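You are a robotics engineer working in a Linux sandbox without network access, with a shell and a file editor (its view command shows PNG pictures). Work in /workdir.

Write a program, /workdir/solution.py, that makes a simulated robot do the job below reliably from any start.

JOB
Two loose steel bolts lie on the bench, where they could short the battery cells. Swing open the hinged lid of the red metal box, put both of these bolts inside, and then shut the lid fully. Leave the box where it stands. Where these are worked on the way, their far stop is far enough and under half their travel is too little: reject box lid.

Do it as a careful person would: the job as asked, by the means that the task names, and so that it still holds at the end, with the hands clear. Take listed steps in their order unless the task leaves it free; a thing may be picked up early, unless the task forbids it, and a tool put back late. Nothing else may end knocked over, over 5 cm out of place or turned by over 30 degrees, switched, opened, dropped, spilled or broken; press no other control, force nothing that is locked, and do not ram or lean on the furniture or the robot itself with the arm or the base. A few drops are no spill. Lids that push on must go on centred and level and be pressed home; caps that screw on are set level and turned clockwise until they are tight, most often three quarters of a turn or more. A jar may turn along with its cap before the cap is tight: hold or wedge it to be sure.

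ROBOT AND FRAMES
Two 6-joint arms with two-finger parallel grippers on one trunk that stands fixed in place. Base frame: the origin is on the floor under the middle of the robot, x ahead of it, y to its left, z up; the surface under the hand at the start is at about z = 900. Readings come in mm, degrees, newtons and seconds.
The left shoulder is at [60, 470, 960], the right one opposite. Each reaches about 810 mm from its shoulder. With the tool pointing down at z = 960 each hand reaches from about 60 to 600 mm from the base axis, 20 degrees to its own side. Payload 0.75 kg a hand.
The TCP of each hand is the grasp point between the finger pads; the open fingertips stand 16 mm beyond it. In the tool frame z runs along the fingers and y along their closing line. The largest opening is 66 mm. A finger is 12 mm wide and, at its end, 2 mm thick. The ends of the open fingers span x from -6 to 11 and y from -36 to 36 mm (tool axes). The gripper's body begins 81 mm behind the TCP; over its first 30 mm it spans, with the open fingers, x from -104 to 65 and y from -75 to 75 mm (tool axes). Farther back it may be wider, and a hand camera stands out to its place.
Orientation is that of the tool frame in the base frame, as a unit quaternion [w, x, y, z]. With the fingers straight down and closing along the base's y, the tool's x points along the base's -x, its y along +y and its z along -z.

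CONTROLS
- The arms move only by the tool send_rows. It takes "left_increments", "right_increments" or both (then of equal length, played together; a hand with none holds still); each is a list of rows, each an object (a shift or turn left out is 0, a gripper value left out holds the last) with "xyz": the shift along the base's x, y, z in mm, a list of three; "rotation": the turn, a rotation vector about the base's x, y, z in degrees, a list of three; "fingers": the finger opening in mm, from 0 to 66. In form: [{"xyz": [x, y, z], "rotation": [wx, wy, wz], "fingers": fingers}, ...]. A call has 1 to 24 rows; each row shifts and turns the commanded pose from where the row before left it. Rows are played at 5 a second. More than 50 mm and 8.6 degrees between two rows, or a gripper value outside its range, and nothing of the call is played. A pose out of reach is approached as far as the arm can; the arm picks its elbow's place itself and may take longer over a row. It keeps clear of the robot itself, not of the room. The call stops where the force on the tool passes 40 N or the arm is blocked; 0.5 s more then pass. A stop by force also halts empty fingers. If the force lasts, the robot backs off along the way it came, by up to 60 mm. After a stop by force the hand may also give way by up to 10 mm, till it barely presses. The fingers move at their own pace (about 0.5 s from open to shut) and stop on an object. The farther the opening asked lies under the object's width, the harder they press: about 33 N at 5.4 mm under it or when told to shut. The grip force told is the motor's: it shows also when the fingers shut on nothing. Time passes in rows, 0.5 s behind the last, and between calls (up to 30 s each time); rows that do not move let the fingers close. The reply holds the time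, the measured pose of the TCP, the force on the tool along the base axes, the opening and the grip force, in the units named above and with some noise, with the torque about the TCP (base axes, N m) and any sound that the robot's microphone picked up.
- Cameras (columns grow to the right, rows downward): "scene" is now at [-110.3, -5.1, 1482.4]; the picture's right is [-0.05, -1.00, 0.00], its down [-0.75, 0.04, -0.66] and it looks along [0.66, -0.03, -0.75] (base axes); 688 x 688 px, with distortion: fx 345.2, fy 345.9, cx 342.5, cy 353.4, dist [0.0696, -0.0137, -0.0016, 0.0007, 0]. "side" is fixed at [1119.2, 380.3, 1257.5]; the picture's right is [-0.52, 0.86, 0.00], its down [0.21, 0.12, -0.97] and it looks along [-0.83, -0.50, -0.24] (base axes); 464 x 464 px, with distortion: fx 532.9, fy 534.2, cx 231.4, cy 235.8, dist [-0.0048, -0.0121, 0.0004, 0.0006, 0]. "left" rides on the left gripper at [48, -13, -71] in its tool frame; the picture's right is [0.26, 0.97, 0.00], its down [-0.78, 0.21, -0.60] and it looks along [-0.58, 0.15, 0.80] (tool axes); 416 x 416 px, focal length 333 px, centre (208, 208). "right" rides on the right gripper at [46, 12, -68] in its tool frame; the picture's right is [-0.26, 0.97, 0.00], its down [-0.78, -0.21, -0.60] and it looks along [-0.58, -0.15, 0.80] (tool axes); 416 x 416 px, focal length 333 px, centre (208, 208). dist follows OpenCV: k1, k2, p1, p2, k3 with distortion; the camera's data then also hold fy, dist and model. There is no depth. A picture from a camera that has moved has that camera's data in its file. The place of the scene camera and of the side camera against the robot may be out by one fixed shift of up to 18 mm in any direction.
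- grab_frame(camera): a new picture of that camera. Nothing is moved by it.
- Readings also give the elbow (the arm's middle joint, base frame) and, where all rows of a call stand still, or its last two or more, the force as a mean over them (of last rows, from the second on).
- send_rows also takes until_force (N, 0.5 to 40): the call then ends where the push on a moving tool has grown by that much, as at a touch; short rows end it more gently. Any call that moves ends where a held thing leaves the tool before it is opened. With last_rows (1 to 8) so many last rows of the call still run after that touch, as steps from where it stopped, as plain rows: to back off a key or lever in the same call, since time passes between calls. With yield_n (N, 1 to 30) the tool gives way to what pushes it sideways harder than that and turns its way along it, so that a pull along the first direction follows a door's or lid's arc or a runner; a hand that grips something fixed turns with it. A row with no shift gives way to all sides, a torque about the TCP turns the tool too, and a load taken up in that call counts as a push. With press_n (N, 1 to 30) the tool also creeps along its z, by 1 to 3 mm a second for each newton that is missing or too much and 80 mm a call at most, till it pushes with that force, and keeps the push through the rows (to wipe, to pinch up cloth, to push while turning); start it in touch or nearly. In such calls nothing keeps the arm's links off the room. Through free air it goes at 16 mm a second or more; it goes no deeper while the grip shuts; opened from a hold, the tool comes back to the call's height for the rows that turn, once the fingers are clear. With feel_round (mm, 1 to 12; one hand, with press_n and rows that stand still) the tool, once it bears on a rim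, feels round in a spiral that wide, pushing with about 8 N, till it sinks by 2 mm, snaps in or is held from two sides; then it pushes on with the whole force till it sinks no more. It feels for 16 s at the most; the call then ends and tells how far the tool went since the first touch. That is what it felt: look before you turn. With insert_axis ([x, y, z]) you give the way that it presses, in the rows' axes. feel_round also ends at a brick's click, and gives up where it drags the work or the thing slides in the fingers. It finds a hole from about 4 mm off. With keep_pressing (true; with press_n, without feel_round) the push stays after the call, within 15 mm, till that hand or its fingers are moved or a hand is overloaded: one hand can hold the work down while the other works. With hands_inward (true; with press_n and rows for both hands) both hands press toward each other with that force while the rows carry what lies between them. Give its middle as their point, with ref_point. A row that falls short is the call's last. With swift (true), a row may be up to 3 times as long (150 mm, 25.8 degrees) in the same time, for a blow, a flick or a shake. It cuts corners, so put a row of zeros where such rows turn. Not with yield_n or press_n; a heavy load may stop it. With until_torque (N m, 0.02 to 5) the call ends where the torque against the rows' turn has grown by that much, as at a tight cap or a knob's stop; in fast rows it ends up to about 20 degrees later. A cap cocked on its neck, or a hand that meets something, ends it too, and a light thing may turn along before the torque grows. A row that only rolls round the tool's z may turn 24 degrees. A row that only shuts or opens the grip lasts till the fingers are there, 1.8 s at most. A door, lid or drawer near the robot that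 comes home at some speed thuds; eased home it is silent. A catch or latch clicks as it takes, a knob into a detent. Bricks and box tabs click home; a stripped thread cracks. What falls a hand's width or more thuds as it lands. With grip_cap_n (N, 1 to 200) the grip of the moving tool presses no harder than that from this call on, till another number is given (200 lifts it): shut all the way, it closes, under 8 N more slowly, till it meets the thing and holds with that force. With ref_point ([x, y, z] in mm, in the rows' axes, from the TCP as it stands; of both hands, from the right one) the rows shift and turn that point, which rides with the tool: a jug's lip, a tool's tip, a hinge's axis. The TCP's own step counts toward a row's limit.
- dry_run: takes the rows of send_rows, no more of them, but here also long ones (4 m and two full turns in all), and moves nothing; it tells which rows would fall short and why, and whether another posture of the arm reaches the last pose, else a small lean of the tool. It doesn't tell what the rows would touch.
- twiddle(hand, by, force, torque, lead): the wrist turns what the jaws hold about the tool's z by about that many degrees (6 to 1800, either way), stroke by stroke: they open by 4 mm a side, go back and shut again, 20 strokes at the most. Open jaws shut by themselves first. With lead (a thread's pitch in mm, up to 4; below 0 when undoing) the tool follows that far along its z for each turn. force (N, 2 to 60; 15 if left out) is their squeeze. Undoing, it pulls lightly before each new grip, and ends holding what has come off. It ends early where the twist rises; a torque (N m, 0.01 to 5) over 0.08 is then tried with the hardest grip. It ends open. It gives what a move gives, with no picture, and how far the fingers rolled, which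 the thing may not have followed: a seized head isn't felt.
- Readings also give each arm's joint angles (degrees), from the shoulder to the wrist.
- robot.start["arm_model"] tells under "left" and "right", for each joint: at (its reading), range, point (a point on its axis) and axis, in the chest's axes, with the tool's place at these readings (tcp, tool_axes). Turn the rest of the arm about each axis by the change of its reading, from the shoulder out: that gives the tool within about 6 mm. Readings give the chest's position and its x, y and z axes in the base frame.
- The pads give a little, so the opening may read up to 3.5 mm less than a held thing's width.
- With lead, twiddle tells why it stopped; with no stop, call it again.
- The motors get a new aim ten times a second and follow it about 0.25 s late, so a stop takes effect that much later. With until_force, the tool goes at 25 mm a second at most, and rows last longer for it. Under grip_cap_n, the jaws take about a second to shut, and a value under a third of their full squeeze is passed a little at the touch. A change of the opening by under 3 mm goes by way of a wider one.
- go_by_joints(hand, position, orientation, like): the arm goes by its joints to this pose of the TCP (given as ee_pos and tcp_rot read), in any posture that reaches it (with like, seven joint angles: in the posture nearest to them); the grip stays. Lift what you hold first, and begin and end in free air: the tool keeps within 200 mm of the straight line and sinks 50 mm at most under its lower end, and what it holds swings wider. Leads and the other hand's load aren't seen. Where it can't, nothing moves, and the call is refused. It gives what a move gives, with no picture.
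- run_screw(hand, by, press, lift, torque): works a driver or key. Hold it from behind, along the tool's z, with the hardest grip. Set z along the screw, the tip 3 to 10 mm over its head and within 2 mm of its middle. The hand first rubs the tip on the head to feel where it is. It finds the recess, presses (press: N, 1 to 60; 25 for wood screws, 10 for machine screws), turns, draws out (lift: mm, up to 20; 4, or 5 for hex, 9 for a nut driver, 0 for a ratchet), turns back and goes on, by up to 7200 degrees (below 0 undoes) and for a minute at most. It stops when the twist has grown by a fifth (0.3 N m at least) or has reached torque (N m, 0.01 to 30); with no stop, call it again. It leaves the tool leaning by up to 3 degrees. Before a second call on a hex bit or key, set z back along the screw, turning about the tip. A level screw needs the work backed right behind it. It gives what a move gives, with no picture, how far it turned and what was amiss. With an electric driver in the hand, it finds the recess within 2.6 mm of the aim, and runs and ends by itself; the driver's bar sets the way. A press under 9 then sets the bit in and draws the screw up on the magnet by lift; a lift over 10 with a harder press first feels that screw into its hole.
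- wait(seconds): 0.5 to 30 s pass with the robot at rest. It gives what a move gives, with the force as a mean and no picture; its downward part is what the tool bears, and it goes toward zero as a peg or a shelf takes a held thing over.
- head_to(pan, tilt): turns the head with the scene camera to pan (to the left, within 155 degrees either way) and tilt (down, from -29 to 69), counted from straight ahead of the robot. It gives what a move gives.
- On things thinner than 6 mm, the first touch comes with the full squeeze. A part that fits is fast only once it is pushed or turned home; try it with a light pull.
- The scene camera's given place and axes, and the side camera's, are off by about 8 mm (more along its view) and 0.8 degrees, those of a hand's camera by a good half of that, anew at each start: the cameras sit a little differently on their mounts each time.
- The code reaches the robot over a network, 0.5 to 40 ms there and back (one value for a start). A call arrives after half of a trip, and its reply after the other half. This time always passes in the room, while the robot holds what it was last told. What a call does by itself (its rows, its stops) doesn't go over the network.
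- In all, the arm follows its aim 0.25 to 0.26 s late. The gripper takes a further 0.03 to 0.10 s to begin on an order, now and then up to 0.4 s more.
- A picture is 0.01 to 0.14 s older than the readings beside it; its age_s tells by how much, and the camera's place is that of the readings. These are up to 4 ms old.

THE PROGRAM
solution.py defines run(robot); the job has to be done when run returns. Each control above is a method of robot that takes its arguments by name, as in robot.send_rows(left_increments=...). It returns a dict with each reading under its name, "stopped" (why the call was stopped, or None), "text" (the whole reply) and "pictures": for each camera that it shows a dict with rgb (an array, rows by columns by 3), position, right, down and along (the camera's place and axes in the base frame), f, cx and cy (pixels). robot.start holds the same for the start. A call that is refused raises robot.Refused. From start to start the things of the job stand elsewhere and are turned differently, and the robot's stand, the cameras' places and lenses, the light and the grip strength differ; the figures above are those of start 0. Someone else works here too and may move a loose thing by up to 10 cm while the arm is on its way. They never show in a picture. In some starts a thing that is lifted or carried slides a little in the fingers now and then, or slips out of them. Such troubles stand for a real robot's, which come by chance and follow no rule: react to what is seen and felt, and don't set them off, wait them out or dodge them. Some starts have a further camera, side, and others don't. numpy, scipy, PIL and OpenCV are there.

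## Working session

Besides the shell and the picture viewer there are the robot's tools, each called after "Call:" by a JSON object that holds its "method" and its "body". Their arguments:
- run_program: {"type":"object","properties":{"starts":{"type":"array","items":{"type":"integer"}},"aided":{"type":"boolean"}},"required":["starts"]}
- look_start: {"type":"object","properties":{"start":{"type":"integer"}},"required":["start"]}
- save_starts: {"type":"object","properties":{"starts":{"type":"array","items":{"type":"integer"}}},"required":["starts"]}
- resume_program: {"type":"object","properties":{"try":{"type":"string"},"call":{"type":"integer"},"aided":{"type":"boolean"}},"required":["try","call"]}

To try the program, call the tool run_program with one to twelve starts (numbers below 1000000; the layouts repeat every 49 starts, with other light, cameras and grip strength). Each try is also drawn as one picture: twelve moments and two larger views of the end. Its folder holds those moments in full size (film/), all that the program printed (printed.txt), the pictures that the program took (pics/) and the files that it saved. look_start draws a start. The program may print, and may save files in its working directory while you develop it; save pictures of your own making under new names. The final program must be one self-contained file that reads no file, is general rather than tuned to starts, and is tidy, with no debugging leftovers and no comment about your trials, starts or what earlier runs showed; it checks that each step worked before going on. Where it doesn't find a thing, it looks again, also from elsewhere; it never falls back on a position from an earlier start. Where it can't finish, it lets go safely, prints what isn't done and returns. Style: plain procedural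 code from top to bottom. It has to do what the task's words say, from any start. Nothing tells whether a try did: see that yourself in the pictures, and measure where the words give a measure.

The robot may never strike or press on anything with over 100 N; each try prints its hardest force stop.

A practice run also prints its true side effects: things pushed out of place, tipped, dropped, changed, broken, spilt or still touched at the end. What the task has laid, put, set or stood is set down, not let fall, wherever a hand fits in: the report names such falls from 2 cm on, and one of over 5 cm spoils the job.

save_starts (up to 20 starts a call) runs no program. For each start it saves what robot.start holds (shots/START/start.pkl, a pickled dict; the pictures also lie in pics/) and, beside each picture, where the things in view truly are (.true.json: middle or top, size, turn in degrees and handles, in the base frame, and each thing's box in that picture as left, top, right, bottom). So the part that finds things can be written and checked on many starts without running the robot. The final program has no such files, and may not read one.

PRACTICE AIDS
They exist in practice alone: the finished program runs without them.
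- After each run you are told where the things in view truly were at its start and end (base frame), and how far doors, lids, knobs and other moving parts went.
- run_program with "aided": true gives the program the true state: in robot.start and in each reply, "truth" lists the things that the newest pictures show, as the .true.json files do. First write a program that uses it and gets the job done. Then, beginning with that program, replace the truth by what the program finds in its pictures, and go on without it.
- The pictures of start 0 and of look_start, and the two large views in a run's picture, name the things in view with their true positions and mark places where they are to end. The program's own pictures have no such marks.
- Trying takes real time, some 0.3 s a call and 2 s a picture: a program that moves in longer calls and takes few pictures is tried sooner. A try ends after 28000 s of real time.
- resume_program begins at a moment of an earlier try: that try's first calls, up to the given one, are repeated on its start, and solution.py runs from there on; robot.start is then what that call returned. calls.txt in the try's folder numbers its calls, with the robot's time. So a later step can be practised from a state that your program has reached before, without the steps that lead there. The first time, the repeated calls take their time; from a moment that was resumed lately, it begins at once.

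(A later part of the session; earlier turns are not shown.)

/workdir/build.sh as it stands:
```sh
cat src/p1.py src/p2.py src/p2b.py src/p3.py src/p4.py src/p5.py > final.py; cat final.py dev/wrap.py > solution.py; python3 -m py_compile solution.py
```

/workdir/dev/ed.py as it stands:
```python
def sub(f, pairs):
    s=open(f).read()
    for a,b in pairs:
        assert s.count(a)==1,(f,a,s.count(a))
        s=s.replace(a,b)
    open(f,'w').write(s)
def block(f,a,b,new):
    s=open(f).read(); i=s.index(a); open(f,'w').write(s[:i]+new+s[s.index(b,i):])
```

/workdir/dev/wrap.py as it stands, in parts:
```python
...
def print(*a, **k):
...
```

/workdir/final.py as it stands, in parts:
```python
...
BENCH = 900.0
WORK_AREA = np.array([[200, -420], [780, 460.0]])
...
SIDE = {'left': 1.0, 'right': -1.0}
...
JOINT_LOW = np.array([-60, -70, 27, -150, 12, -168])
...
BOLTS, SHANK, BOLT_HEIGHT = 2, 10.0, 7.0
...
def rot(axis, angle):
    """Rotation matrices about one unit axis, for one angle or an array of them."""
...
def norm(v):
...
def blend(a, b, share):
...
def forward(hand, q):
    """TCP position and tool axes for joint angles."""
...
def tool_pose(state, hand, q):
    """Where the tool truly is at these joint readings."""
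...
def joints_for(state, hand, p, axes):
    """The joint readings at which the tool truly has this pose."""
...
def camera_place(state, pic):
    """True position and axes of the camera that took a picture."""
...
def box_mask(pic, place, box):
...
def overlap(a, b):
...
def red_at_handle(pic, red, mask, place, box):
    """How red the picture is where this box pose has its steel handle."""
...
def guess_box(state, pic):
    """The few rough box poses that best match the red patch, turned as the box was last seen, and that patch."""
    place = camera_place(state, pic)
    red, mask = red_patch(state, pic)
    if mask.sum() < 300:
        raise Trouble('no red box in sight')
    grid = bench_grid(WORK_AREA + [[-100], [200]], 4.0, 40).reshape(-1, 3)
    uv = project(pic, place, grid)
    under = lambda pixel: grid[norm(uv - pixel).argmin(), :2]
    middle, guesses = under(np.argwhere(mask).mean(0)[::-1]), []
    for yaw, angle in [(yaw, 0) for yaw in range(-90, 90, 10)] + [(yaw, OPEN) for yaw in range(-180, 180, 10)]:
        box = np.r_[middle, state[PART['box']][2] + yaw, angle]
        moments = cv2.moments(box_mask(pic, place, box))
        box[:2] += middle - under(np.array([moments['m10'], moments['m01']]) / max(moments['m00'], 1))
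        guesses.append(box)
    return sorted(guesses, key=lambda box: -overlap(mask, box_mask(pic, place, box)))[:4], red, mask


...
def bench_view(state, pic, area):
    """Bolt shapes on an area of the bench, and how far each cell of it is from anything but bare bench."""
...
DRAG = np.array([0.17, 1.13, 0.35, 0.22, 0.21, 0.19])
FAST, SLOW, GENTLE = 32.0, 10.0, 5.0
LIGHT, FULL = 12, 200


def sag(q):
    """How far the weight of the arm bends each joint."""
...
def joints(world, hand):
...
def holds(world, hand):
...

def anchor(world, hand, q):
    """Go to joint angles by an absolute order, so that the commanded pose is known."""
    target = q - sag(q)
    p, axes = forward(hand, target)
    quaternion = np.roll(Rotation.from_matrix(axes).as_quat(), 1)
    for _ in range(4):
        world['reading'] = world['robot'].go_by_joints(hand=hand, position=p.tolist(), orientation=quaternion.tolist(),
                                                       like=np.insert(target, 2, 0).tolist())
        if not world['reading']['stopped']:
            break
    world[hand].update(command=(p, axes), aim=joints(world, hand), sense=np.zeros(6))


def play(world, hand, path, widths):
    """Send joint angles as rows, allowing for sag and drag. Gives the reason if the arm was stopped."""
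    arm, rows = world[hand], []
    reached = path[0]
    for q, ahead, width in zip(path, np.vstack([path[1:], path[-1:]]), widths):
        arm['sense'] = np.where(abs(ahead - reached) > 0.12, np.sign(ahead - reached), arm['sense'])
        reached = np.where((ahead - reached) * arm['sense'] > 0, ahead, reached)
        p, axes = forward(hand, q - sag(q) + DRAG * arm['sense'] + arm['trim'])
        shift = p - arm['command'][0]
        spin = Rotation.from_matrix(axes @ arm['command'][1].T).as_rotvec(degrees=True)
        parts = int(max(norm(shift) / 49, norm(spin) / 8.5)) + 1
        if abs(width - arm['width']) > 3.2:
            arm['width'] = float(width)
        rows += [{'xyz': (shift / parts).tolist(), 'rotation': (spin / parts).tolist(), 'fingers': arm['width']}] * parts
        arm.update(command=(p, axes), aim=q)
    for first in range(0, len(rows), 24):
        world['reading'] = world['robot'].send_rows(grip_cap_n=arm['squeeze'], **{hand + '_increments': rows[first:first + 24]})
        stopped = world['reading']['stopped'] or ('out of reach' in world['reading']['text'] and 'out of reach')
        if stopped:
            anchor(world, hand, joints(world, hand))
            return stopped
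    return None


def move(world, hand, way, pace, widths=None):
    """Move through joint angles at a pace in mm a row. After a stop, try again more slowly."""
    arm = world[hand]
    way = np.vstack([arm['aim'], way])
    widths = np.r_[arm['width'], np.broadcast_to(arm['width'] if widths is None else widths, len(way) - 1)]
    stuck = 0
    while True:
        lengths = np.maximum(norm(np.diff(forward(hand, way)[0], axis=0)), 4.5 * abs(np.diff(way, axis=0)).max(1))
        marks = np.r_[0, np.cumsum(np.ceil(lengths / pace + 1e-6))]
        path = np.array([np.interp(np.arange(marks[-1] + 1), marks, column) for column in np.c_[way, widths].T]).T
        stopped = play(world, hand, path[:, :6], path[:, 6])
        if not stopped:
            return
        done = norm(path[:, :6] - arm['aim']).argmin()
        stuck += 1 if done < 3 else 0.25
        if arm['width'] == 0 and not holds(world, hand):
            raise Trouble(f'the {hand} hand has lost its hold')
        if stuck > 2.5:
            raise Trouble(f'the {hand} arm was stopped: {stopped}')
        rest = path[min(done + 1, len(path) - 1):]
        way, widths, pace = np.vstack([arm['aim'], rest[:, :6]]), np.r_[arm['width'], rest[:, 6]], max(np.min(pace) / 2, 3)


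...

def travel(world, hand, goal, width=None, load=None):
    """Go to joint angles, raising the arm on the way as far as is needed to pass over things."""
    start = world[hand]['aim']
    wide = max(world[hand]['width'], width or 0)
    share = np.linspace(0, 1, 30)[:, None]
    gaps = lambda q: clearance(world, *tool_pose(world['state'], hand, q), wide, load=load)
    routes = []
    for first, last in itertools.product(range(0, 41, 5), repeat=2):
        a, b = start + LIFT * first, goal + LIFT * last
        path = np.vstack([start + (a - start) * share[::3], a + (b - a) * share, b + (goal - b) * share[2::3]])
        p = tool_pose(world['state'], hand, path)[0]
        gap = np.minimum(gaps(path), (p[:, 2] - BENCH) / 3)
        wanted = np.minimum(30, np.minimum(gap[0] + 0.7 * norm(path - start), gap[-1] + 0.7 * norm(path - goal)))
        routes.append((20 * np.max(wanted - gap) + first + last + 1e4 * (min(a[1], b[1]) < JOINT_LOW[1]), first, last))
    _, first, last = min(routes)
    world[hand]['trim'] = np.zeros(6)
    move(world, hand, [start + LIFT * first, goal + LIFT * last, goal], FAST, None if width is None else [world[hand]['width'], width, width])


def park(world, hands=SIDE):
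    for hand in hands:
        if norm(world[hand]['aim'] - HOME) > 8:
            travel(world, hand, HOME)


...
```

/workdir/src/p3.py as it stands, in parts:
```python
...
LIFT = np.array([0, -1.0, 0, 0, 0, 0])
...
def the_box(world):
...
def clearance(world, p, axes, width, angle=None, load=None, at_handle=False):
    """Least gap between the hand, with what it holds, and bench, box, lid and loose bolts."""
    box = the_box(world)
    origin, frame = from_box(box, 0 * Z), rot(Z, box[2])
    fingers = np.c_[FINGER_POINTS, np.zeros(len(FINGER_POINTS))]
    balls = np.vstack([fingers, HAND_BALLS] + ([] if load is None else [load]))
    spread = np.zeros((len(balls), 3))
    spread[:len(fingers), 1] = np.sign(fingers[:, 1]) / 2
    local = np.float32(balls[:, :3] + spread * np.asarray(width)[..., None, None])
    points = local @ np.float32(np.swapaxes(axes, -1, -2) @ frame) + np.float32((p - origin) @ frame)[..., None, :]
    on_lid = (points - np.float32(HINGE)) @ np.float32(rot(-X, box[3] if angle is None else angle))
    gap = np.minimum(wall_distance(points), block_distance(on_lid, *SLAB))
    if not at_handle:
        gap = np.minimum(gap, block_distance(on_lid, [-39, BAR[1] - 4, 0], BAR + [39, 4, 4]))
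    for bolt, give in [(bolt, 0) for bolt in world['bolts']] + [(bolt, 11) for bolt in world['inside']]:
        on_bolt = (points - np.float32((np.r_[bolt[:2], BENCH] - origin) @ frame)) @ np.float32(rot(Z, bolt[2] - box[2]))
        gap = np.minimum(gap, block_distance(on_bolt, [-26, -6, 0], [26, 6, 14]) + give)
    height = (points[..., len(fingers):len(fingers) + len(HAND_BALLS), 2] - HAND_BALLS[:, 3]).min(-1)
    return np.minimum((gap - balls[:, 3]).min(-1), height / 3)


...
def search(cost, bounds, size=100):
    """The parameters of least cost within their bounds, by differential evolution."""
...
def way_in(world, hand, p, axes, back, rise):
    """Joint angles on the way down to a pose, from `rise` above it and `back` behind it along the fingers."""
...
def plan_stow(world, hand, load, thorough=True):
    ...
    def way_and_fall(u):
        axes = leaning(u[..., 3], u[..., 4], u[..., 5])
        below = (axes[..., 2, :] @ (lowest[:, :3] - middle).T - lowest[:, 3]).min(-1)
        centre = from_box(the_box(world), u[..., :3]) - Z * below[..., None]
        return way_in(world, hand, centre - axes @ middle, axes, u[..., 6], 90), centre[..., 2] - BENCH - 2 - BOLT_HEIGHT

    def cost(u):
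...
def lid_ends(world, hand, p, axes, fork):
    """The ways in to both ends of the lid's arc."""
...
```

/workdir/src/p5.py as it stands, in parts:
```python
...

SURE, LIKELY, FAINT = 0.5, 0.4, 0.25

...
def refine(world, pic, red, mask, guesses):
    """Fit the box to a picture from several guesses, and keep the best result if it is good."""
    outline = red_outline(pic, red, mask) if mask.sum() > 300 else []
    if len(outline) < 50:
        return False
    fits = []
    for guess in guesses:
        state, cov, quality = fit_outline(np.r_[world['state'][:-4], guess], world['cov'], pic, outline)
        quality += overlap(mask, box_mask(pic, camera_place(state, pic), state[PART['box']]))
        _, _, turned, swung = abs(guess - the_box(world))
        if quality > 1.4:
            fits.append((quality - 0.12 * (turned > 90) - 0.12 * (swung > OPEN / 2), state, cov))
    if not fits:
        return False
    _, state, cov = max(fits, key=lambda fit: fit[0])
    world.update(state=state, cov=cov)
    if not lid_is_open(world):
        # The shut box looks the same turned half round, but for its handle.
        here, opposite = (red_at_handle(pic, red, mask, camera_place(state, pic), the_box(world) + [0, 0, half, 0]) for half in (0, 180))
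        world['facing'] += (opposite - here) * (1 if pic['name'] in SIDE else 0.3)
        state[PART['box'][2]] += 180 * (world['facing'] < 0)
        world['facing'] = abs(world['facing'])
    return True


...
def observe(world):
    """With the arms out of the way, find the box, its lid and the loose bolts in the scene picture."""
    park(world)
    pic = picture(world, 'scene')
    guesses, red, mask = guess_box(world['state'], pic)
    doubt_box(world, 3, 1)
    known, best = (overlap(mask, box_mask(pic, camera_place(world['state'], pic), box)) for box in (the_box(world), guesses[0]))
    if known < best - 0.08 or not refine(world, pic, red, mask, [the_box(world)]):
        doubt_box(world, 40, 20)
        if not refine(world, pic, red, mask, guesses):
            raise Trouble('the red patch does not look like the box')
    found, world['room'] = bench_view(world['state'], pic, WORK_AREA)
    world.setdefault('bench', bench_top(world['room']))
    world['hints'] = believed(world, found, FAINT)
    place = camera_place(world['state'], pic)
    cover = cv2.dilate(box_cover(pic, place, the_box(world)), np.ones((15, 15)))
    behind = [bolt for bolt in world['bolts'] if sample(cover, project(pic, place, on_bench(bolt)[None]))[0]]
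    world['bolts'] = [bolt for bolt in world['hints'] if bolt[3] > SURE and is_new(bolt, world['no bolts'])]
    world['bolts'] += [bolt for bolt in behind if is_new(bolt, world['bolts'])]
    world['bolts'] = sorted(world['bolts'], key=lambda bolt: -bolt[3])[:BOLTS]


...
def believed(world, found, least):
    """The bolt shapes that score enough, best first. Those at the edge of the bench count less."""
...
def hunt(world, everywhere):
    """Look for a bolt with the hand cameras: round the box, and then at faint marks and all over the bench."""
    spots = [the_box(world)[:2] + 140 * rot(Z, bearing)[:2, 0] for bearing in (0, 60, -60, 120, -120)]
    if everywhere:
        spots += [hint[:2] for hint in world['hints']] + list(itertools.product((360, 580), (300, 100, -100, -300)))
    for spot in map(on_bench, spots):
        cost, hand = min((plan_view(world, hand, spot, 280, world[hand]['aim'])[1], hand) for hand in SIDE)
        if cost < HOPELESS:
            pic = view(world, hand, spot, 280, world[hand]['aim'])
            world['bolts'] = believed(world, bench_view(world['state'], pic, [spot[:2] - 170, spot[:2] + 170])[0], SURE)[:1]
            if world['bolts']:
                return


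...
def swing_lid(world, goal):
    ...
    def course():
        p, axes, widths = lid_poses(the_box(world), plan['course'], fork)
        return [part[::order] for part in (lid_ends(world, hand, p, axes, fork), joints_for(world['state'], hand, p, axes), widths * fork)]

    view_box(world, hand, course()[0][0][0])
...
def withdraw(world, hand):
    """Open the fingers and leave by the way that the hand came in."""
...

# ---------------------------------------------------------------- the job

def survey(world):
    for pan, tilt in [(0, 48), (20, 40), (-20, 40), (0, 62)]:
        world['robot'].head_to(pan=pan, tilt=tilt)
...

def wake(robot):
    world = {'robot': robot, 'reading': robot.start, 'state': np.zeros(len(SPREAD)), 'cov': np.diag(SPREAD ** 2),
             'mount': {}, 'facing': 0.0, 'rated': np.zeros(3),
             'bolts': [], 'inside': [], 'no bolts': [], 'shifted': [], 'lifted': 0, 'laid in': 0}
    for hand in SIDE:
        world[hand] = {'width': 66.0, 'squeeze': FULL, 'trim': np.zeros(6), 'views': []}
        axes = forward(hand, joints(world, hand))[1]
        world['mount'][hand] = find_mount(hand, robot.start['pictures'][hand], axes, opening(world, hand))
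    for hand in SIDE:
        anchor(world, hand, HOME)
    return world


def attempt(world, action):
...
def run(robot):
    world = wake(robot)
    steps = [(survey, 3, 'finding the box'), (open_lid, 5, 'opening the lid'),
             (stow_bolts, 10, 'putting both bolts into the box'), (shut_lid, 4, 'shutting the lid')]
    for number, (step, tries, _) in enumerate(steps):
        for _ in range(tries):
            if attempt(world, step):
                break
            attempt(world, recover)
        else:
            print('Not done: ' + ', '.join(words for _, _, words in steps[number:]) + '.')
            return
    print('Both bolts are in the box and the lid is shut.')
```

```bash
cd /workdir && python3 - <<'E'
exec(open('dev/ed.py').read())
sub('src/p3.py',[
("        on_bolt = (points - np.float32((np.r_[bolt[:2], BENCH] - origin) @ frame)) @ np.float32(rot(Z, bolt[2] - box[2]))\n",
 "        foot = (np.r_[bolt[:2], BENCH] - origin) @ frame\n        on_bolt = (points - np.float32(foot)) @ np.float32(rot(Z, bolt[2] - box[2]))\n"),
("        return way_in(world, hand, centre - axes @ middle, axes, u[..., 6], 90), centre[..., 2] - BENCH - 2 - BOLT_HEIGHT\n",
 "        fall = centre[..., 2] - BENCH - 2 - BOLT_HEIGHT\n        return way_in(world, hand, centre - axes @ middle, axes, u[..., 6], 90), fall\n"),
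])
block('src/p4.py','def anchor','def play','''def anchor(world, hand, q):
    """Go to joint angles by an absolute order, so that the commanded pose is known."""
    target = q - sag(q)
    p, axes = forward(hand, target)
    quaternion = np.roll(Rotation.from_matrix(axes).as_quat(), 1)
    for _ in range(4):
        now = joints(world, hand)
        world[hand].update(command=forward(hand, now), aim=now, sense=np.zeros(6))
        world['reading'] = world['robot'].go_by_joints(hand=hand, position=p.tolist(), orientation=quaternion.tolist(),
                                                       like=np.insert(target, 2, 0).tolist())
        if not world['reading']['stopped']:
            world[hand].update(command=(p, axes), aim=joints(world, hand))
            return


''')
sub('src/p4.py',[
("        rows += [{'xyz': (shift / parts).tolist(), 'rotation': (spin / parts).tolist(), 'fingers': arm['width']}] * parts\n",
 "        row = {'xyz': (shift / parts).tolist(), 'rotation': (spin / parts).tolist(), 'fingers': arm['width']}\n        rows += [row] * parts\n"),
("        world['reading'] = world['robot'].send_rows(grip_cap_n=arm['squeeze'], **{hand + '_increments': rows[first:first + 24]})\n",
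 "        increments = {hand + '_increments': rows[first:first + 24]}\n        world['reading'] = world['robot'].send_rows(grip_cap_n=arm['squeeze'], **increments)\n"),
("        way, widths, pace = np.vstack([arm['aim'], rest[:, :6]]), np.r_[arm['width'], rest[:, 6]], max(np.min(pace) / 2, 3)\n",
 "        way, widths, pace = np.vstack([arm['aim'], rest[:, :6]]), np.r_[arm['width'], rest[:, 6]], max(pace / 2, 3)\n"),
("FAST, SLOW, GENTLE = 32.0, 10.0, 5.0\nLIGHT, FULL = 12, 200\n","# Paces in mm a row, and grips in newtons.\nFAST, SLOW, GENTLE = 32.0, 10.0, 5.0\nLIGHT, FULL = 12, 200\n"),
])
block('src/p4.py','def travel','def park','''def travel(world, hand, goal, width=None, load=None):
    """Go to joint angles, raising the arm on the way as far as is needed to pass over things."""
    arm = world[hand]
    start, width = arm['aim'], arm['width'] if width is None else width
    share, routes = np.linspace(0, 1, 30)[:, None], []
    for first, last in itertools.product(range(0, 41, 5), repeat=2):
        a, b = start + LIFT * first, goal + LIFT * last
        path = np.vstack([blend(start, a, share[::3]), blend(a, b, share), blend(b, goal, share[2::3])])
        p, axes = tool_pose(world['state'], hand, path)
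        gap = np.minimum(clearance(world, p, axes, max(arm['width'], width), load=load), (p[:, 2] - BENCH) / 3)
        wanted = np.minimum(30, np.minimum(gap[0] + 0.7 * norm(path - start), gap[-1] + 0.7 * norm(path - goal)))
        cost = 20 * np.max(wanted - gap) + first + last + 1e4 * (min(a[1], b[1]) < JOINT_LOW[1])
        routes.append((cost, [a, b, goal]))
    arm['trim'] = np.zeros(6)
    move(world, hand, min(routes, key=lambda route: route[0])[1], FAST, [arm['width'], width, width])


''')
sub('src/p5.py',[
("        here, opposite = (red_at_handle(pic, red, mask, camera_place(state, pic), the_box(world) + [0, 0, half, 0]) for half in (0, 180))\n",
 "        place = camera_place(state, pic)\n        here, opposite = (red_at_handle(pic, red, mask, place, the_box(world) + [0, 0, half, 0]) for half in (0, 180))\n"),
("    known, best = (overlap(mask, box_mask(pic, camera_place(world['state'], pic), box)) for box in (the_box(world), guesses[0]))\n",
 "    place = camera_place(world['state'], pic)\n    known, best = (overlap(mask, box_mask(pic, place, box)) for box in (the_box(world), guesses[0]))\n"),
("""    found, world['room'] = bench_view(world['state'], pic, WORK_AREA)
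""",'''    list_bolts(world, pic)


def list_bolts(world, pic):
    """Note the bolts on the bench: those in the scene picture, and those known to lie hidden behind the box."""
    found, world['room'] = bench_view(world['state'], pic, WORK_AREA)
'''),
("            world['bolts'] = believed(world, bench_view(world['state'], pic, [spot[:2] - 170, spot[:2] + 170])[0], SURE)[:1]\n",
 "            found = bench_view(world['state'], pic, [spot[:2] - 170, spot[:2] + 170])[0]\n            world['bolts'] = believed(world, found, SURE)[:1]\n"),
("        return [part[::order] for part in (lid_ends(world, hand, p, axes, fork), joints_for(world['state'], hand, p, axes), widths * fork)]\n",
 "        parts = lid_ends(world, hand, p, axes, fork), joints_for(world['state'], hand, p, axes), widths * fork\n        return [part[::order] for part in parts]\n"),
("SURE, LIKELY, FAINT = 0.5, 0.4, 0.25","# Scores of bolt shapes.\nSURE, LIKELY, FAINT = 0.5, 0.4, 0.25"),
('''

# ---------------------------------------------------------------- the job
''','''

def give_up(world):
    """Lay a bolt that is still held where it was taken, and get both hands clear."""
    for hand in SIDE:
        pick = world[hand].get('taken')
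        if pick and holds(world, hand):
            travel(world, hand, pick['way'][0], load=pick['load'])
            world[hand]['escape'] = pick['way']
            move(world, hand, [*pick['way'][1:-1], pick['shut']], GENTLE)
        withdraw(world, hand)
    park(world)


# ---------------------------------------------------------------- the job
'''),
("""        else:
            print('Not done: '""","""        else:
            attempt(world, give_up)
            print('Not done: '"""),
("def wake(robot):\n",'def wake(robot):\n    """All that the program knows of robot and bench, as it stands at the start."""\n'),
])
E
bash build.sh; awk 'length>120{print FILENAME":"FNR": "$0}' final.py; python3 -m pyflakes final.py 2>&1 | head; wc -l final.py
```

```text
python3.13: No module named pyflakes
1326 final.py
```

Call:
{"method": "run_program", "body": {"starts": [50,51,53,55,57,62,67,68,69], "aided": true}}

```text
start 50: the program ran to its end; ended at 367 s after 146 calls; force stops 0; side effects: none; picture: runs/016_start50/film.png
truly, at the start (base frame, mm): reject box lid middle [355.0, -71.0, 965.0], turned to -0.0 degrees (shut 0.0, open 105.0); bolt middle [467.0, 238.0, 909.0], turned -63.0 degrees; reject box middle [353.0, -72.0, 930.0], turned 119.0 degrees; bolt middle [337.0, 117.0, 909.0], turned -52.0 degrees; cleaning sponge middle [575.0, -265.0, 916.0]
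truly, at the end (base frame, mm): reject box lid middle [346.0, -77.0, 965.0], turned to -0.0 degrees (shut 0.0, open 105.0); bolt middle [342.0, -80.0, 913.0], turned -161.0 degrees; reject box middle [343.0, -78.0, 930.0], turned 120.0 degrees; bolt middle [335.0, -57.0, 913.0], turned 36.0 degrees; start button middle [650.0, -503.0, 955.0], slid to -0.0 (shut 0.0, open 4.0); bench scale tare button middle [544.0, -695.0, 919.0], slid to -0.0 (shut 0.0, open 2.0); mode dial middle [660.0, -435.0, 962.0], turned to -0.0 degrees (shut -55.0, open 55.0); cleaning sponge middle [575.0, -265.0, 916.0]; air valve middle [652.0, 600.0, 954.0], turned to 0.0 degrees (shut 90.0, open 0.0); upper bench drawer middle [395.0, 400.0, 745.0], slid to 0.0 (shut 0.0, open 290.0); bench scale middle [630.0, -640.0, 909.0], turned -90.0 degrees
truly, parts that move: reject box lid turns from 0 (shut) to 105 (open) degrees: -0 at the start, -0 to 105 on the way, -0 at the end; air valve turns from 90 (shut) to 0 (open) degrees: 0 at the start, 0 to 0 on the way, 0 at the end; upper bench drawer slides from 0 (shut) to 290 (open) mm: 0 at the start, 0 to 0 on the way, 0 at the end; mode dial turns from -55 (shut) to 55 (open) degrees: -0 at the start, -0 to -0 on the way, -0 at the end; start button slides from 0 (shut) to 4 (open) mm: -0 at the start, -0 to -0 on the way, -0 at the end; bench scale tare button slides from 0 (shut) to 2 (open) mm: -0 at the start, -0 to -0 on the way, -0 at the end; contact arm turns from 0 (shut) to 108 (open) degrees: 108 at the start, 108 to 108 on the way, 108 at the end; analyser power switch turns from 9 (shut) to -9 (open) degrees: 9 at the start, 9 to 9 on the way, 9 at the end
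Trouble: the fingers missed the bolt.
Both bolts are in the box and the lid is shut.
NOTES  cpu 64

start 51: the program ran to its end; ended at 383 s after 147 calls; force stops 0; side effects: none; picture: runs/016_start51/film.png
truly, at the start (base frame, mm): reject box lid middle [373.0, -48.0, 965.0], turned to -0.0 degrees (shut 0.0, open 105.0); bolt middle [584.0, 233.0, 909.0], turned 116.0 degrees; reject box middle [375.0, -46.0, 930.0], turned -43.0 degrees; bolt middle [324.0, 226.0, 909.0], turned -112.0 degrees; start button middle [650.0, -503.0, 955.0], slid to -0.0 (shut 0.0, open 4.0); bench scale tare button middle [544.0, -695.0, 919.0], slid to -0.0 (shut 0.0, open 2.0); mode dial middle [660.0, -435.0, 962.0], turned to -0.0 degrees (shut -55.0, open 55.0); cleaning sponge middle [575.0, -265.0, 916.0]; bench scale middle [630.0, -640.0, 909.0], turned -90.0 degrees
truly, at the end (base frame, mm): reject box lid middle [372.0, -38.0, 965.0], turned to -0.0 degrees (shut 0.0, open 105.0); bolt middle [370.0, -39.0, 913.0], turned -140.0 degrees; reject box middle [374.0, -36.0, 930.0], turned -43.0 degrees; bolt middle [394.0, -57.0, 910.0], turned -123.0 degrees; start button middle [650.0, -503.0, 955.0], slid to -0.0 (shut 0.0, open 4.0); bench scale tare button middle [544.0, -695.0, 919.0], slid to -0.0 (shut 0.0, open 2.0); mode dial middle [660.0, -435.0, 962.0], turned to -0.0 degrees (shut -55.0, open 55.0); cleaning sponge middle [575.0, -265.0, 916.0]; air valve middle [652.0, 600.0, 954.0], turned to 0.0 degrees (shut 90.0, open 0.0); upper bench drawer middle [395.0, 400.0, 745.0], slid to 0.0 (shut 0.0, open 290.0)
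truly, parts that move: reject box lid turns from 0 (shut) to 105 (open) degrees: -0 at the start, -0 to 105 on the way, -0 at the end; start button slides from 0 (shut) to 4 (open) mm: -0 at the start, -0 to -0 on the way, -0 at the end; bench scale tare button slides from 0 (shut) to 2 (open) mm: -0 at the start, -0 to -0 on the way, -0 at the end; mode dial turns from -55 (shut) to 55 (open) degrees: -0 at the start, -0 to -0 on the way, -0 at the end; air valve turns from 90 (shut) to 0 (open) degrees: 0 at the start, 0 to 0 on the way, 0 at the end; upper bench drawer slides from 0 (shut) to 290 (open) mm: 0 at the start, 0 to 0 on the way, 0 at the end; contact arm turns from 0 (shut) to 108 (open) degrees: 108 at the start, 108 to 108 on the way, 108 at the end; analyser power switch turns from 9 (shut) to -9 (open) degrees: 9 at the start, 9 to 9 on the way, 9 at the end
Trouble: the left hand has lost its hold.
Both bolts are in the box and the lid is shut.
NOTES STOP 95 row 11 (left hand): the held thing left the tool; cpu 61

start 53: the program ran to its end; ended at 387 s after 157 calls; force stops 0; side effects: none; picture: runs/016_start53/film.png
truly, at the start (base frame, mm): reject box lid middle [360.0, -115.0, 965.0], turned to -0.0 degrees (shut 0.0, open 105.0); bolt middle [545.0, 87.0, 909.0], turned -126.0 degrees; reject box middle [357.0, -116.0, 930.0], turned 115.0 degrees; bolt middle [380.0, 198.0, 909.0], turned -5.0 degrees; cleaning sponge middle [575.0, -315.0, 916.0]
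truly, at the end (base frame, mm): reject box lid middle [355.0, -112.0, 965.0], turned to -0.0 degrees (shut 0.0, open 105.0); bolt middle [347.0, -130.0, 919.0], turned -138.0 degrees; reject box middle [352.0, -113.0, 930.0], turned 116.0 degrees; bolt middle [354.0, -121.0, 913.0], turned -159.0 degrees; cleaning sponge middle [575.0, -315.0, 916.0]; mode dial middle [660.0, -485.0, 962.0], turned to -0.0 degrees (shut -55.0, open 55.0); start button middle [650.0, -553.0, 955.0], slid to -0.0 (shut 0.0, open 4.0); air valve middle [652.0, 550.0, 954.0], turned to 0.0 degrees (shut 90.0, open 0.0); bench scale tare button middle [544.0, -745.0, 919.0], slid to -0.0 (shut 0.0, open 2.0); contact arm middle [726.0, -400.0, 1075.0], turned to 108.0 degrees (shut 0.0, open 108.0); upper bench drawer middle [395.0, 350.0, 745.0], slid to 0.0 (shut 0.0, open 290.0)
truly, parts that move: reject box lid turns from 0 (shut) to 105 (open) degrees: -0 at the start, -0 to 105 on the way, -0 at the end; air valve turns from 90 (shut) to 0 (open) degrees: 0 at the start, 0 to 0 on the way, 0 at the end; upper bench drawer slides from 0 (shut) to 290 (open) mm: 0 at the start, 0 to 0 on the way, 0 at the end; mode dial turns from -55 (shut) to 55 (open) degrees: -0 at the start, -0 to -0 on the way, -0 at the end; start button slides from 0 (shut) to 4 (open) mm: -0 at the start, -0 to -0 on the way, -0 at the end; bench scale tare button slides from 0 (shut) to 2 (open) mm: -0 at the start, -0 to -0 on the way, -0 at the end; contact arm turns from 0 (shut) to 108 (open) degrees: 108 at the start, 108 to 108 on the way, 108 at the end; analyser power switch turns from 9 (shut) to -9 (open) degrees: 9 at the start, 9 to 9 on the way, 9 at the end
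Both bolts are in the box and the lid is shut.
NOTES  cpu 63

start 55: the program ran to its end; ended at 425 s after 179 calls; force stops 0; side effects: none; picture: runs/016_start55/film.png
truly, at the start (base frame, mm): reject box lid middle [575.0, -106.0, 965.0], turned to -0.0 degrees (shut 0.0, open 105.0); bolt middle [546.0, 233.0, 909.0], turned -139.0 degrees; reject box middle [572.0, -105.0, 930.0], turned 73.0 degrees; bolt middle [496.0, 94.0, 909.0], turned 1.0 degrees; bench scale tare button middle [544.0, -745.0, 919.0], slid to -0.0 (shut 0.0, open 2.0); bench scale middle [630.0, -690.0, 909.0], turned -90.0 degrees
truly, at the end (base frame, mm): reject box lid middle [573.0, -107.0, 965.0], turned to -0.0 degrees (shut 0.0, open 105.0); bolt middle [580.0, -90.0, 922.0], turned 141.0 degrees; reject box middle [570.0, -106.0, 930.0], turned 73.0 degrees; bolt middle [577.0, -89.0, 913.0], turned 2.0 degrees; cleaning sponge middle [575.0, -315.0, 916.0]; mode dial middle [660.0, -485.0, 962.0], turned to -0.0 degrees (shut -55.0, open 55.0); start button middle [650.0, -553.0, 955.0], slid to -0.0 (shut 0.0, open 4.0); air valve middle [652.0, 550.0, 954.0], turned to 0.0 degrees (shut 90.0, open 0.0); bench scale tare button middle [544.0, -745.0, 919.0], slid to -0.0 (shut 0.0, open 2.0); contact arm middle [726.0, -400.0, 1075.0], turned to 108.0 degrees (shut 0.0, open 108.0); upper bench drawer middle [395.0, 350.0, 745.0], slid to 0.0 (shut 0.0, open 290.0); cell analyser middle [685.0, -470.0, 961.0], turned -90.0 degrees
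truly, parts that move: reject box lid turns from 0 (shut) to 105 (open) degrees: -0 at the start, -0 to 105 on the way, -0 at the end; bench scale tare button slides from 0 (shut) to 2 (open) mm: -0 at the start, -0 to -0 on the way, -0 at the end; air valve turns from 90 (shut) to 0 (open) degrees: 0 at the start, 0 to 0 on the way, 0 at the end; upper bench drawer slides from 0 (shut) to 290 (open) mm: 0 at the start, 0 to 0 on the way, 0 at the end; mode dial turns from -55 (shut) to 55 (open) degrees: -0 at the start, -0 to -0 on the way, -0 at the end; start button slides from 0 (shut) to 4 (open) mm: -0 at the start, -0 to -0 on the way, -0 at the end; contact arm turns from 0 (shut) to 108 (open) degrees: 108 at the start, 108 to 108 on the way, 108 at the end; spray bottle trigger turns from 0 (shut) to 20 (open) degrees: -0 at the start, -0 to -0 on the way, -0 at the end
Both bolts are in the box and the lid is shut.
NOTES  cpu 74

start 57: the program ran to its end; ended at 398 s after 146 calls; force stops 0; side effects: none; picture: runs/016_start57/film.png
truly, at the start (base frame, mm): reject box lid middle [406.0, 124.0, 965.0], turned to -0.0 degrees (shut 0.0, open 105.0); bolt middle [614.0, 146.0, 909.0], turned 53.0 degrees; reject box middle [405.0, 121.0, 930.0], turned 169.0 degrees; bolt middle [364.0, 225.0, 909.0], turned -22.0 degrees; bench scale tare button middle [544.0, -645.0, 919.0], slid to -0.0 (shut 0.0, open 2.0); start button middle [650.0, -453.0, 955.0], slid to -0.0 (shut 0.0, open 4.0); mode dial middle [660.0, -385.0, 962.0], turned to -0.0 degrees (shut -55.0, open 55.0); bench scale middle [630.0, -590.0, 909.0], turned -90.0 degrees; cleaning sponge middle [575.0, -215.0, 916.0]; analyser power switch middle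 [702.0, -453.0, 956.0], turned to 9.0 degrees (shut 9.0, open -9.0)
truly, at the end (base frame, mm): reject box lid middle [400.0, 117.0, 965.0], turned to -0.0 degrees (shut 0.0, open 105.0); bolt middle [393.0, 112.0, 913.0], turned -106.0 degrees; reject box middle [399.0, 114.0, 930.0], turned 169.0 degrees; bolt middle [418.0, 105.0, 913.0], turned -100.0 degrees; bench scale tare button middle [544.0, -645.0, 919.0], slid to -0.0 (shut 0.0, open 2.0); start button middle [650.0, -453.0, 955.0], slid to -0.0 (shut 0.0, open 4.0); mode dial middle [660.0, -385.0, 962.0], turned to -0.0 degrees (shut -55.0, open 55.0); upper bench drawer middle [395.0, 450.0, 745.0], slid to 0.0 (shut 0.0, open 290.0); bench scale middle [630.0, -590.0, 909.0], turned -90.0 degrees; cleaning sponge middle [575.0, -215.0, 916.0]; air valve middle [652.0, 650.0, 954.0], turned to 0.0 degrees (shut 90.0, open 0.0)
truly, parts that move: reject box lid turns from 0 (shut) to 105 (open) degrees: -0 at the start, -0 to 105 on the way, -0 at the end; bench scale tare button slides from 0 (shut) to 2 (open) mm: -0 at the start, -0 to -0 on the way, -0 at the end; start button slides from 0 (shut) to 4 (open) mm: -0 at the start, -0 to -0 on the way, -0 at the end; mode dial turns from -55 (shut) to 55 (open) degrees: -0 at the start, -0 to -0 on the way, -0 at the end; analyser power switch turns from 9 (shut) to -9 (open) degrees: 9 at the start, 9 to 9 on the way, 9 at the end; upper bench drawer slides from 0 (shut) to 290 (open) mm: 0 at the start, 0 to 0 on the way, 0 at the end; air valve turns from 90 (shut) to 0 (open) degrees: 0 at the start, 0 to 0 on the way, 0 at the end; contact arm turns from 0 (shut) to 108 (open) degrees: 108 at the start, 108 to 108 on the way, 108 at the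 end
Trouble: no bolt lies where one was seen.
Both bolts are in the box and the lid is shut.
NOTES  cpu 75

start 62: the program ran to its end; ended at 361 s after 132 calls; force stops 0; side effects: none; picture: runs/016_start62/film.png
truly, at the start (base frame, mm): reject box lid middle [549.0, 50.0, 965.0], turned to -0.0 degrees (shut 0.0, open 105.0); bolt middle [433.0, 287.0, 909.0], turned -118.0 degrees; reject box middle [548.0, 47.0, 930.0], turned 157.0 degrees; bolt middle [312.0, 302.0, 909.0], turned 151.0 degrees; bench scale tare button middle [544.0, -545.0, 919.0], slid to -0.0 (shut 0.0, open 2.0); bench scale middle [630.0, -490.0, 909.0], turned -90.0 degrees; start button middle [650.0, -353.0, 955.0], slid to -0.0 (shut 0.0, open 4.0)
truly, at the end (base frame, mm): reject box lid middle [544.0, 42.0, 965.0], turned to -0.0 degrees (shut 0.0, open 105.0); bolt middle [545.0, 42.0, 912.0], turned 63.0 degrees; reject box middle [543.0, 40.0, 930.0], turned 158.0 degrees; bolt middle [561.0, 28.0, 913.0], turned -127.0 degrees; bench scale tare button middle [544.0, -545.0, 919.0], slid to -0.0 (shut 0.0, open 2.0); bench scale middle [630.0, -490.0, 909.0], turned -90.0 degrees; start button middle [650.0, -353.0, 955.0], slid to -0.0 (shut 0.0, open 4.0); upper bench drawer middle [395.0, 550.0, 745.0], slid to 0.0 (shut 0.0, open 290.0)
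truly, parts that move: reject box lid turns from 0 (shut) to 105 (open) degrees: -0 at the start, -0 to 105 on the way, -0 at the end; bench scale tare button slides from 0 (shut) to 2 (open) mm: -0 at the start, -0 to -0 on the way, -0 at the end; start button slides from 0 (shut) to 4 (open) mm: -0 at the start, -0 to -0 on the way, -0 at the end; upper bench drawer slides from 0 (shut) to 290 (open) mm: 0 at the start, 0 to 0 on the way, 0 at the end; sprung contact pin slides from 0 (shut) to 3 (open) mm: -0 at the start, -0 to -0 on the way, -0 at the end; contact arm turns from 0 (shut) to 108 (open) degrees: 108 at the start, 108 to 108 on the way, 108 at the end; mode dial turns from -55 (shut) to 55 (open) degrees: -0 at the start, -0 to -0 on the way, -0 at the end; analyser power switch turns from 9 (shut) to -9 (open) degrees: 9 at the start, 9 to 9 on the way, 9 at the end
Both bolts are in the box and the lid is shut.
NOTES  cpu 65

start 67: the program ran to its end; ended at 347 s after 134 calls; force stops 0; side effects: none; picture: runs/016_start67/film.png
truly, at the start (base frame, mm): reject box lid middle [574.0, -172.0, 965.0], turned to -0.0 degrees (shut 0.0, open 105.0); bolt middle [435.0, -20.0, 909.0], turned 171.0 degrees; reject box middle [576.0, -174.0, 930.0], turned -131.0 degrees; bolt middle [443.0, 95.0, 909.0], turned -108.0 degrees; cleaning sponge middle [575.0, -365.0, 916.0]
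truly, at the end (base frame, mm): reject box lid middle [573.0, -176.0, 965.0], turned to -0.0 degrees (shut 0.0, open 105.0); bolt middle [583.0, -164.0, 913.0], turned 149.0 degrees; reject box middle [575.0, -178.0, 930.0], turned -132.0 degrees; bolt middle [577.0, -182.0, 913.0], turned 146.0 degrees; cleaning sponge middle [575.0, -365.0, 916.0]; air valve middle [652.0, 500.0, 954.0], turned to 0.0 degrees (shut 90.0, open 0.0); mode dial middle [660.0, -535.0, 962.0], turned to -0.0 degrees (shut -55.0, open 55.0); start button middle [650.0, -603.0, 955.0], slid to -0.0 (shut 0.0, open 4.0); contact arm middle [726.0, -450.0, 1075.0], turned to 108.0 degrees (shut 0.0, open 108.0)
truly, parts that move: reject box lid turns from 0 (shut) to 105 (open) degrees: -0 at the start, -0 to 105 on the way, -0 at the end; air valve turns from 90 (shut) to 0 (open) degrees: 0 at the start, 0 to 0 on the way, 0 at the end; mode dial turns from -55 (shut) to 55 (open) degrees: -0 at the start, -0 to -0 on the way, -0 at the end; start button slides from 0 (shut) to 4 (open) mm: -0 at the start, -0 to -0 on the way, -0 at the end; contact arm turns from 0 (shut) to 108 (open) degrees: 108 at the start, 108 to 108 on the way, 108 at the end; spray bottle trigger turns from 0 (shut) to 20 (open) degrees: -0 at the start, -0 to -0 on the way, -0 at the end; analyser power switch turns from 9 (shut) to -9 (open) degrees: 9 at the start, 9 to 9 on the way, 9 at the end; upper bench drawer slides from 0 (shut) to 290 (open) mm: 0 at the start, 0 to 0 on the way, 0 at the end
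Both bolts are in the box and the lid is shut.
NOTES  cpu 63

start 68: the program ran to its end; ended at 398 s after 162 calls; force stops 0; side effects: none; picture: runs/016_start68/film.png
truly, at the start (base frame, mm): reject box lid middle [338.0, -109.0, 965.0], turned to -0.0 degrees (shut 0.0, open 105.0); bolt middle [451.0, 180.0, 909.0], turned -52.0 degrees; reject box middle [337.0, -112.0, 930.0], turned 166.0 degrees; bolt middle [372.0, 185.0, 909.0], turned -163.0 degrees; cleaning sponge middle [575.0, -315.0, 916.0]
truly, at the end (base frame, mm): reject box lid middle [336.0, -112.0, 965.0], turned to -0.0 degrees (shut 0.0, open 105.0); bolt middle [359.0, -117.0, 912.0], turned 62.0 degrees; reject box middle [336.0, -115.0, 930.0], turned 167.0 degrees; bolt middle [330.0, -117.0, 913.0], turned 78.0 degrees; cleaning sponge middle [575.0, -315.0, 916.0]; mode dial middle [660.0, -485.0, 962.0], turned to -0.0 degrees (shut -55.0, open 55.0); start button middle [650.0, -553.0, 955.0], slid to -0.0 (shut 0.0, open 4.0); air valve middle [652.0, 550.0, 954.0], turned to 0.0 degrees (shut 90.0, open 0.0); bench scale tare button middle [544.0, -745.0, 919.0], slid to -0.0 (shut 0.0, open 2.0); contact arm middle [726.0, -400.0, 1075.0], turned to 108.0 degrees (shut 0.0, open 108.0); upper bench drawer middle [395.0, 350.0, 745.0], slid to 0.0 (shut 0.0, open 290.0); cell analyser middle [685.0, -470.0, 961.0], turned -90.0 degrees
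truly, parts that move: reject box lid turns from 0 (shut) to 105 (open) degrees: -0 at the start, -0 to 105 on the way, -0 at the end; upper bench drawer slides from 0 (shut) to 290 (open) mm: 0 at the start, 0 to 0 on the way, 0 at the end; mode dial turns from -55 (shut) to 55 (open) degrees: -0 at the start, -0 to -0 on the way, -0 at the end; start button slides from 0 (shut) to 4 (open) mm: -0 at the start, -0 to -0 on the way, -0 at the end; air valve turns from 90 (shut) to 0 (open) degrees: 0 at the start, 0 to 0 on the way, 0 at the end; bench scale tare button slides from 0 (shut) to 2 (open) mm: -0 at the start, -0 to -0 on the way, -0 at the end; contact arm turns from 0 (shut) to 108 (open) degrees: 108 at the start, 108 to 108 on the way, 108 at the end; analyser power switch turns from 9 (shut) to -9 (open) degrees: 9 at the start, 9 to 9 on the way, 9 at the end
Trouble: the left hand has lost its hold.
Both bolts are in the box and the lid is shut.
NOTES STOP 95 row 11 (left hand): the held thing left the tool; cpu 68

start 69: the program ran to its end; ended at 442 s after 175 calls; force stops 0; side effects: none; picture: runs/016_start69/film.png
truly, at the start (base frame, mm): reject box lid middle [560.0, -112.0, 965.0], turned to -0.0 degrees (shut 0.0, open 105.0); bolt middle [580.0, 146.0, 909.0], turned -163.0 degrees; reject box middle [561.0, -115.0, 930.0], turned -163.0 degrees; bolt middle [372.0, 86.0, 909.0], turned -165.0 degrees; cleaning sponge middle [625.0, -315.0, 916.0]
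truly, at the end (base frame, mm): reject box lid middle [557.0, -117.0, 965.0], turned to -0.0 degrees (shut 0.0, open 105.0); bolt middle [558.0, -120.0, 910.0], turned 135.0 degrees; reject box middle [558.0, -120.0, 930.0], turned -162.0 degrees; bolt middle [575.0, -102.0, 913.0], turned 138.0 degrees; cleaning sponge middle [625.0, -315.0, 916.0]
truly, parts that move: reject box lid turns from 0 (shut) to 105 (open) degrees: -0 at the start, -0 to 105 on the way, -0 at the end; contact arm turns from 0 (shut) to 108 (open) degrees: 108 at the start, 108 to 108 on the way, 108 at the end; mode dial turns from -55 (shut) to 55 (open) degrees: -0 at the start, -0 to -0 on the way, -0 at the end; start button slides from 0 (shut) to 4 (open) mm: -0 at the start, -0 to -0 on the way, -0 at the end; analyser power switch turns from 9 (shut) to -9 (open) degrees: 9 at the start, 9 to 9 on the way, 9 at the end; spray bottle trigger turns from 0 (shut) to 20 (open) degrees: -0 at the start, -0 to -0 on the way, -0 at the end; upper bench drawer slides from 0 (shut) to 290 (open) mm: 0 at the start, 0 to 0 on the way, 0 at the end; lower bench drawer slides from 0 (shut) to 290 (open) mm: 0 at the start, 0 to 0 on the way, 0 at the end
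Trouble: the left hand has lost its hold.
Trouble: the fingers missed the bolt.
Both bolts are in the box and the lid is shut.
NOTES STOP 99 row 22 (left hand): the held thing left the tool; cpu 76
```

```bash
cd /workdir && cat > dev/sum.py <<'E'
import re,sys,glob,numpy as np
def state(l):
    m=re.search(r'lid(-?\d+).*box\[(-?\d+), (-?\d+), (\d+)\](-?\d+)',l)
    return m and (abs(int(m[1])),np.array([int(m[2]),int(m[3])]),int(m[5]))
for f in sorted(sum((glob.glob(f'runs/{a}*/detail.txt') for a in sys.argv[1:]),[])):
    last=None; out=[]; bolts=[]; hist=[]
    for l in open(f):
        s=state(l)
        if s:
            if last and (abs(s[1]-last[1]).max()>1 or abs(s[0]-last[0])>50):
                a=np.radians(s[2]); d=s[1]-last[1]
                out.append(f"{last[0]}>{s[0]}({d@[np.cos(a),np.sin(a)]:.0f},{d@[-np.sin(a),np.cos(a)]:.0f})")
            last=s
        b=re.findall(r'olt\[(\d+), (-?\d+), (\d+)\]',l)
        if l.startswith('  ') and len(b)==2:
            b=np.array(b,int); p=re.search(r'p\[(.*?)\].* w([\d.-]+)',l)
            if len(bolts) and float(p[2])>25 and w>25:
                d=np.abs(b[:,None]-bolts).max(2).min(1).max()
                if d>15: out.append(f'bolt moved {d} (call {l.split()[0]}, hand z {p[1].split()[2]})')
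            bolts=b; w=float(p[2])
        if l.startswith('!! PRINT Tr'): out.append('['+l[18:46].strip()+']')
    print(f.split('/')[1],' '.join(out))
E
python3 dev/sum.py 016 011_start{0,5,14,7}/.. 2>&1 | head -20; python3 dev/sum.py 013_start38 013_start9 013_start12
```

```text
016_start50 0>101(0,10) bolt moved 25 (call 66, hand z 992) bolt moved 41 (call 67, hand z 931) [the fingers missed the bolt.] 105>2(0,1)
016_start51 1>104(-3,4) [the left hand has lost its h] 105>3(-3,2)
016_start53 0>105(-0,1) 105>105(4,0) 105>5(2,-1)
016_start55 0>104(-2,1) 105>6(0,-1)
016_start57 2>104(0,3) 105>105(2,-2) [no bolt lies where one was s] 105>5(2,5)
016_start62 0>104(0,4) 105>5(1,4)
016_start67 0>103(2,1) 105>105(2,1) 105>0(0,0)
016_start68 0>102(0,8) [the left hand has lost its h] 104>5(-2,-5)
016_start69 0>103(2,3) [the left hand has lost its h] [the fingers missed the bolt.] 105>2(2,0)
013_start12 0>105(-2,5) 105>4(0,0)
013_start38 0>105(2,3) [the left hand has lost its h] [the left hand has lost its h] [the left hand has lost its h] 104>6(1,1)
013_start9 0>103(-0,6) 105>2(1,-1)
```

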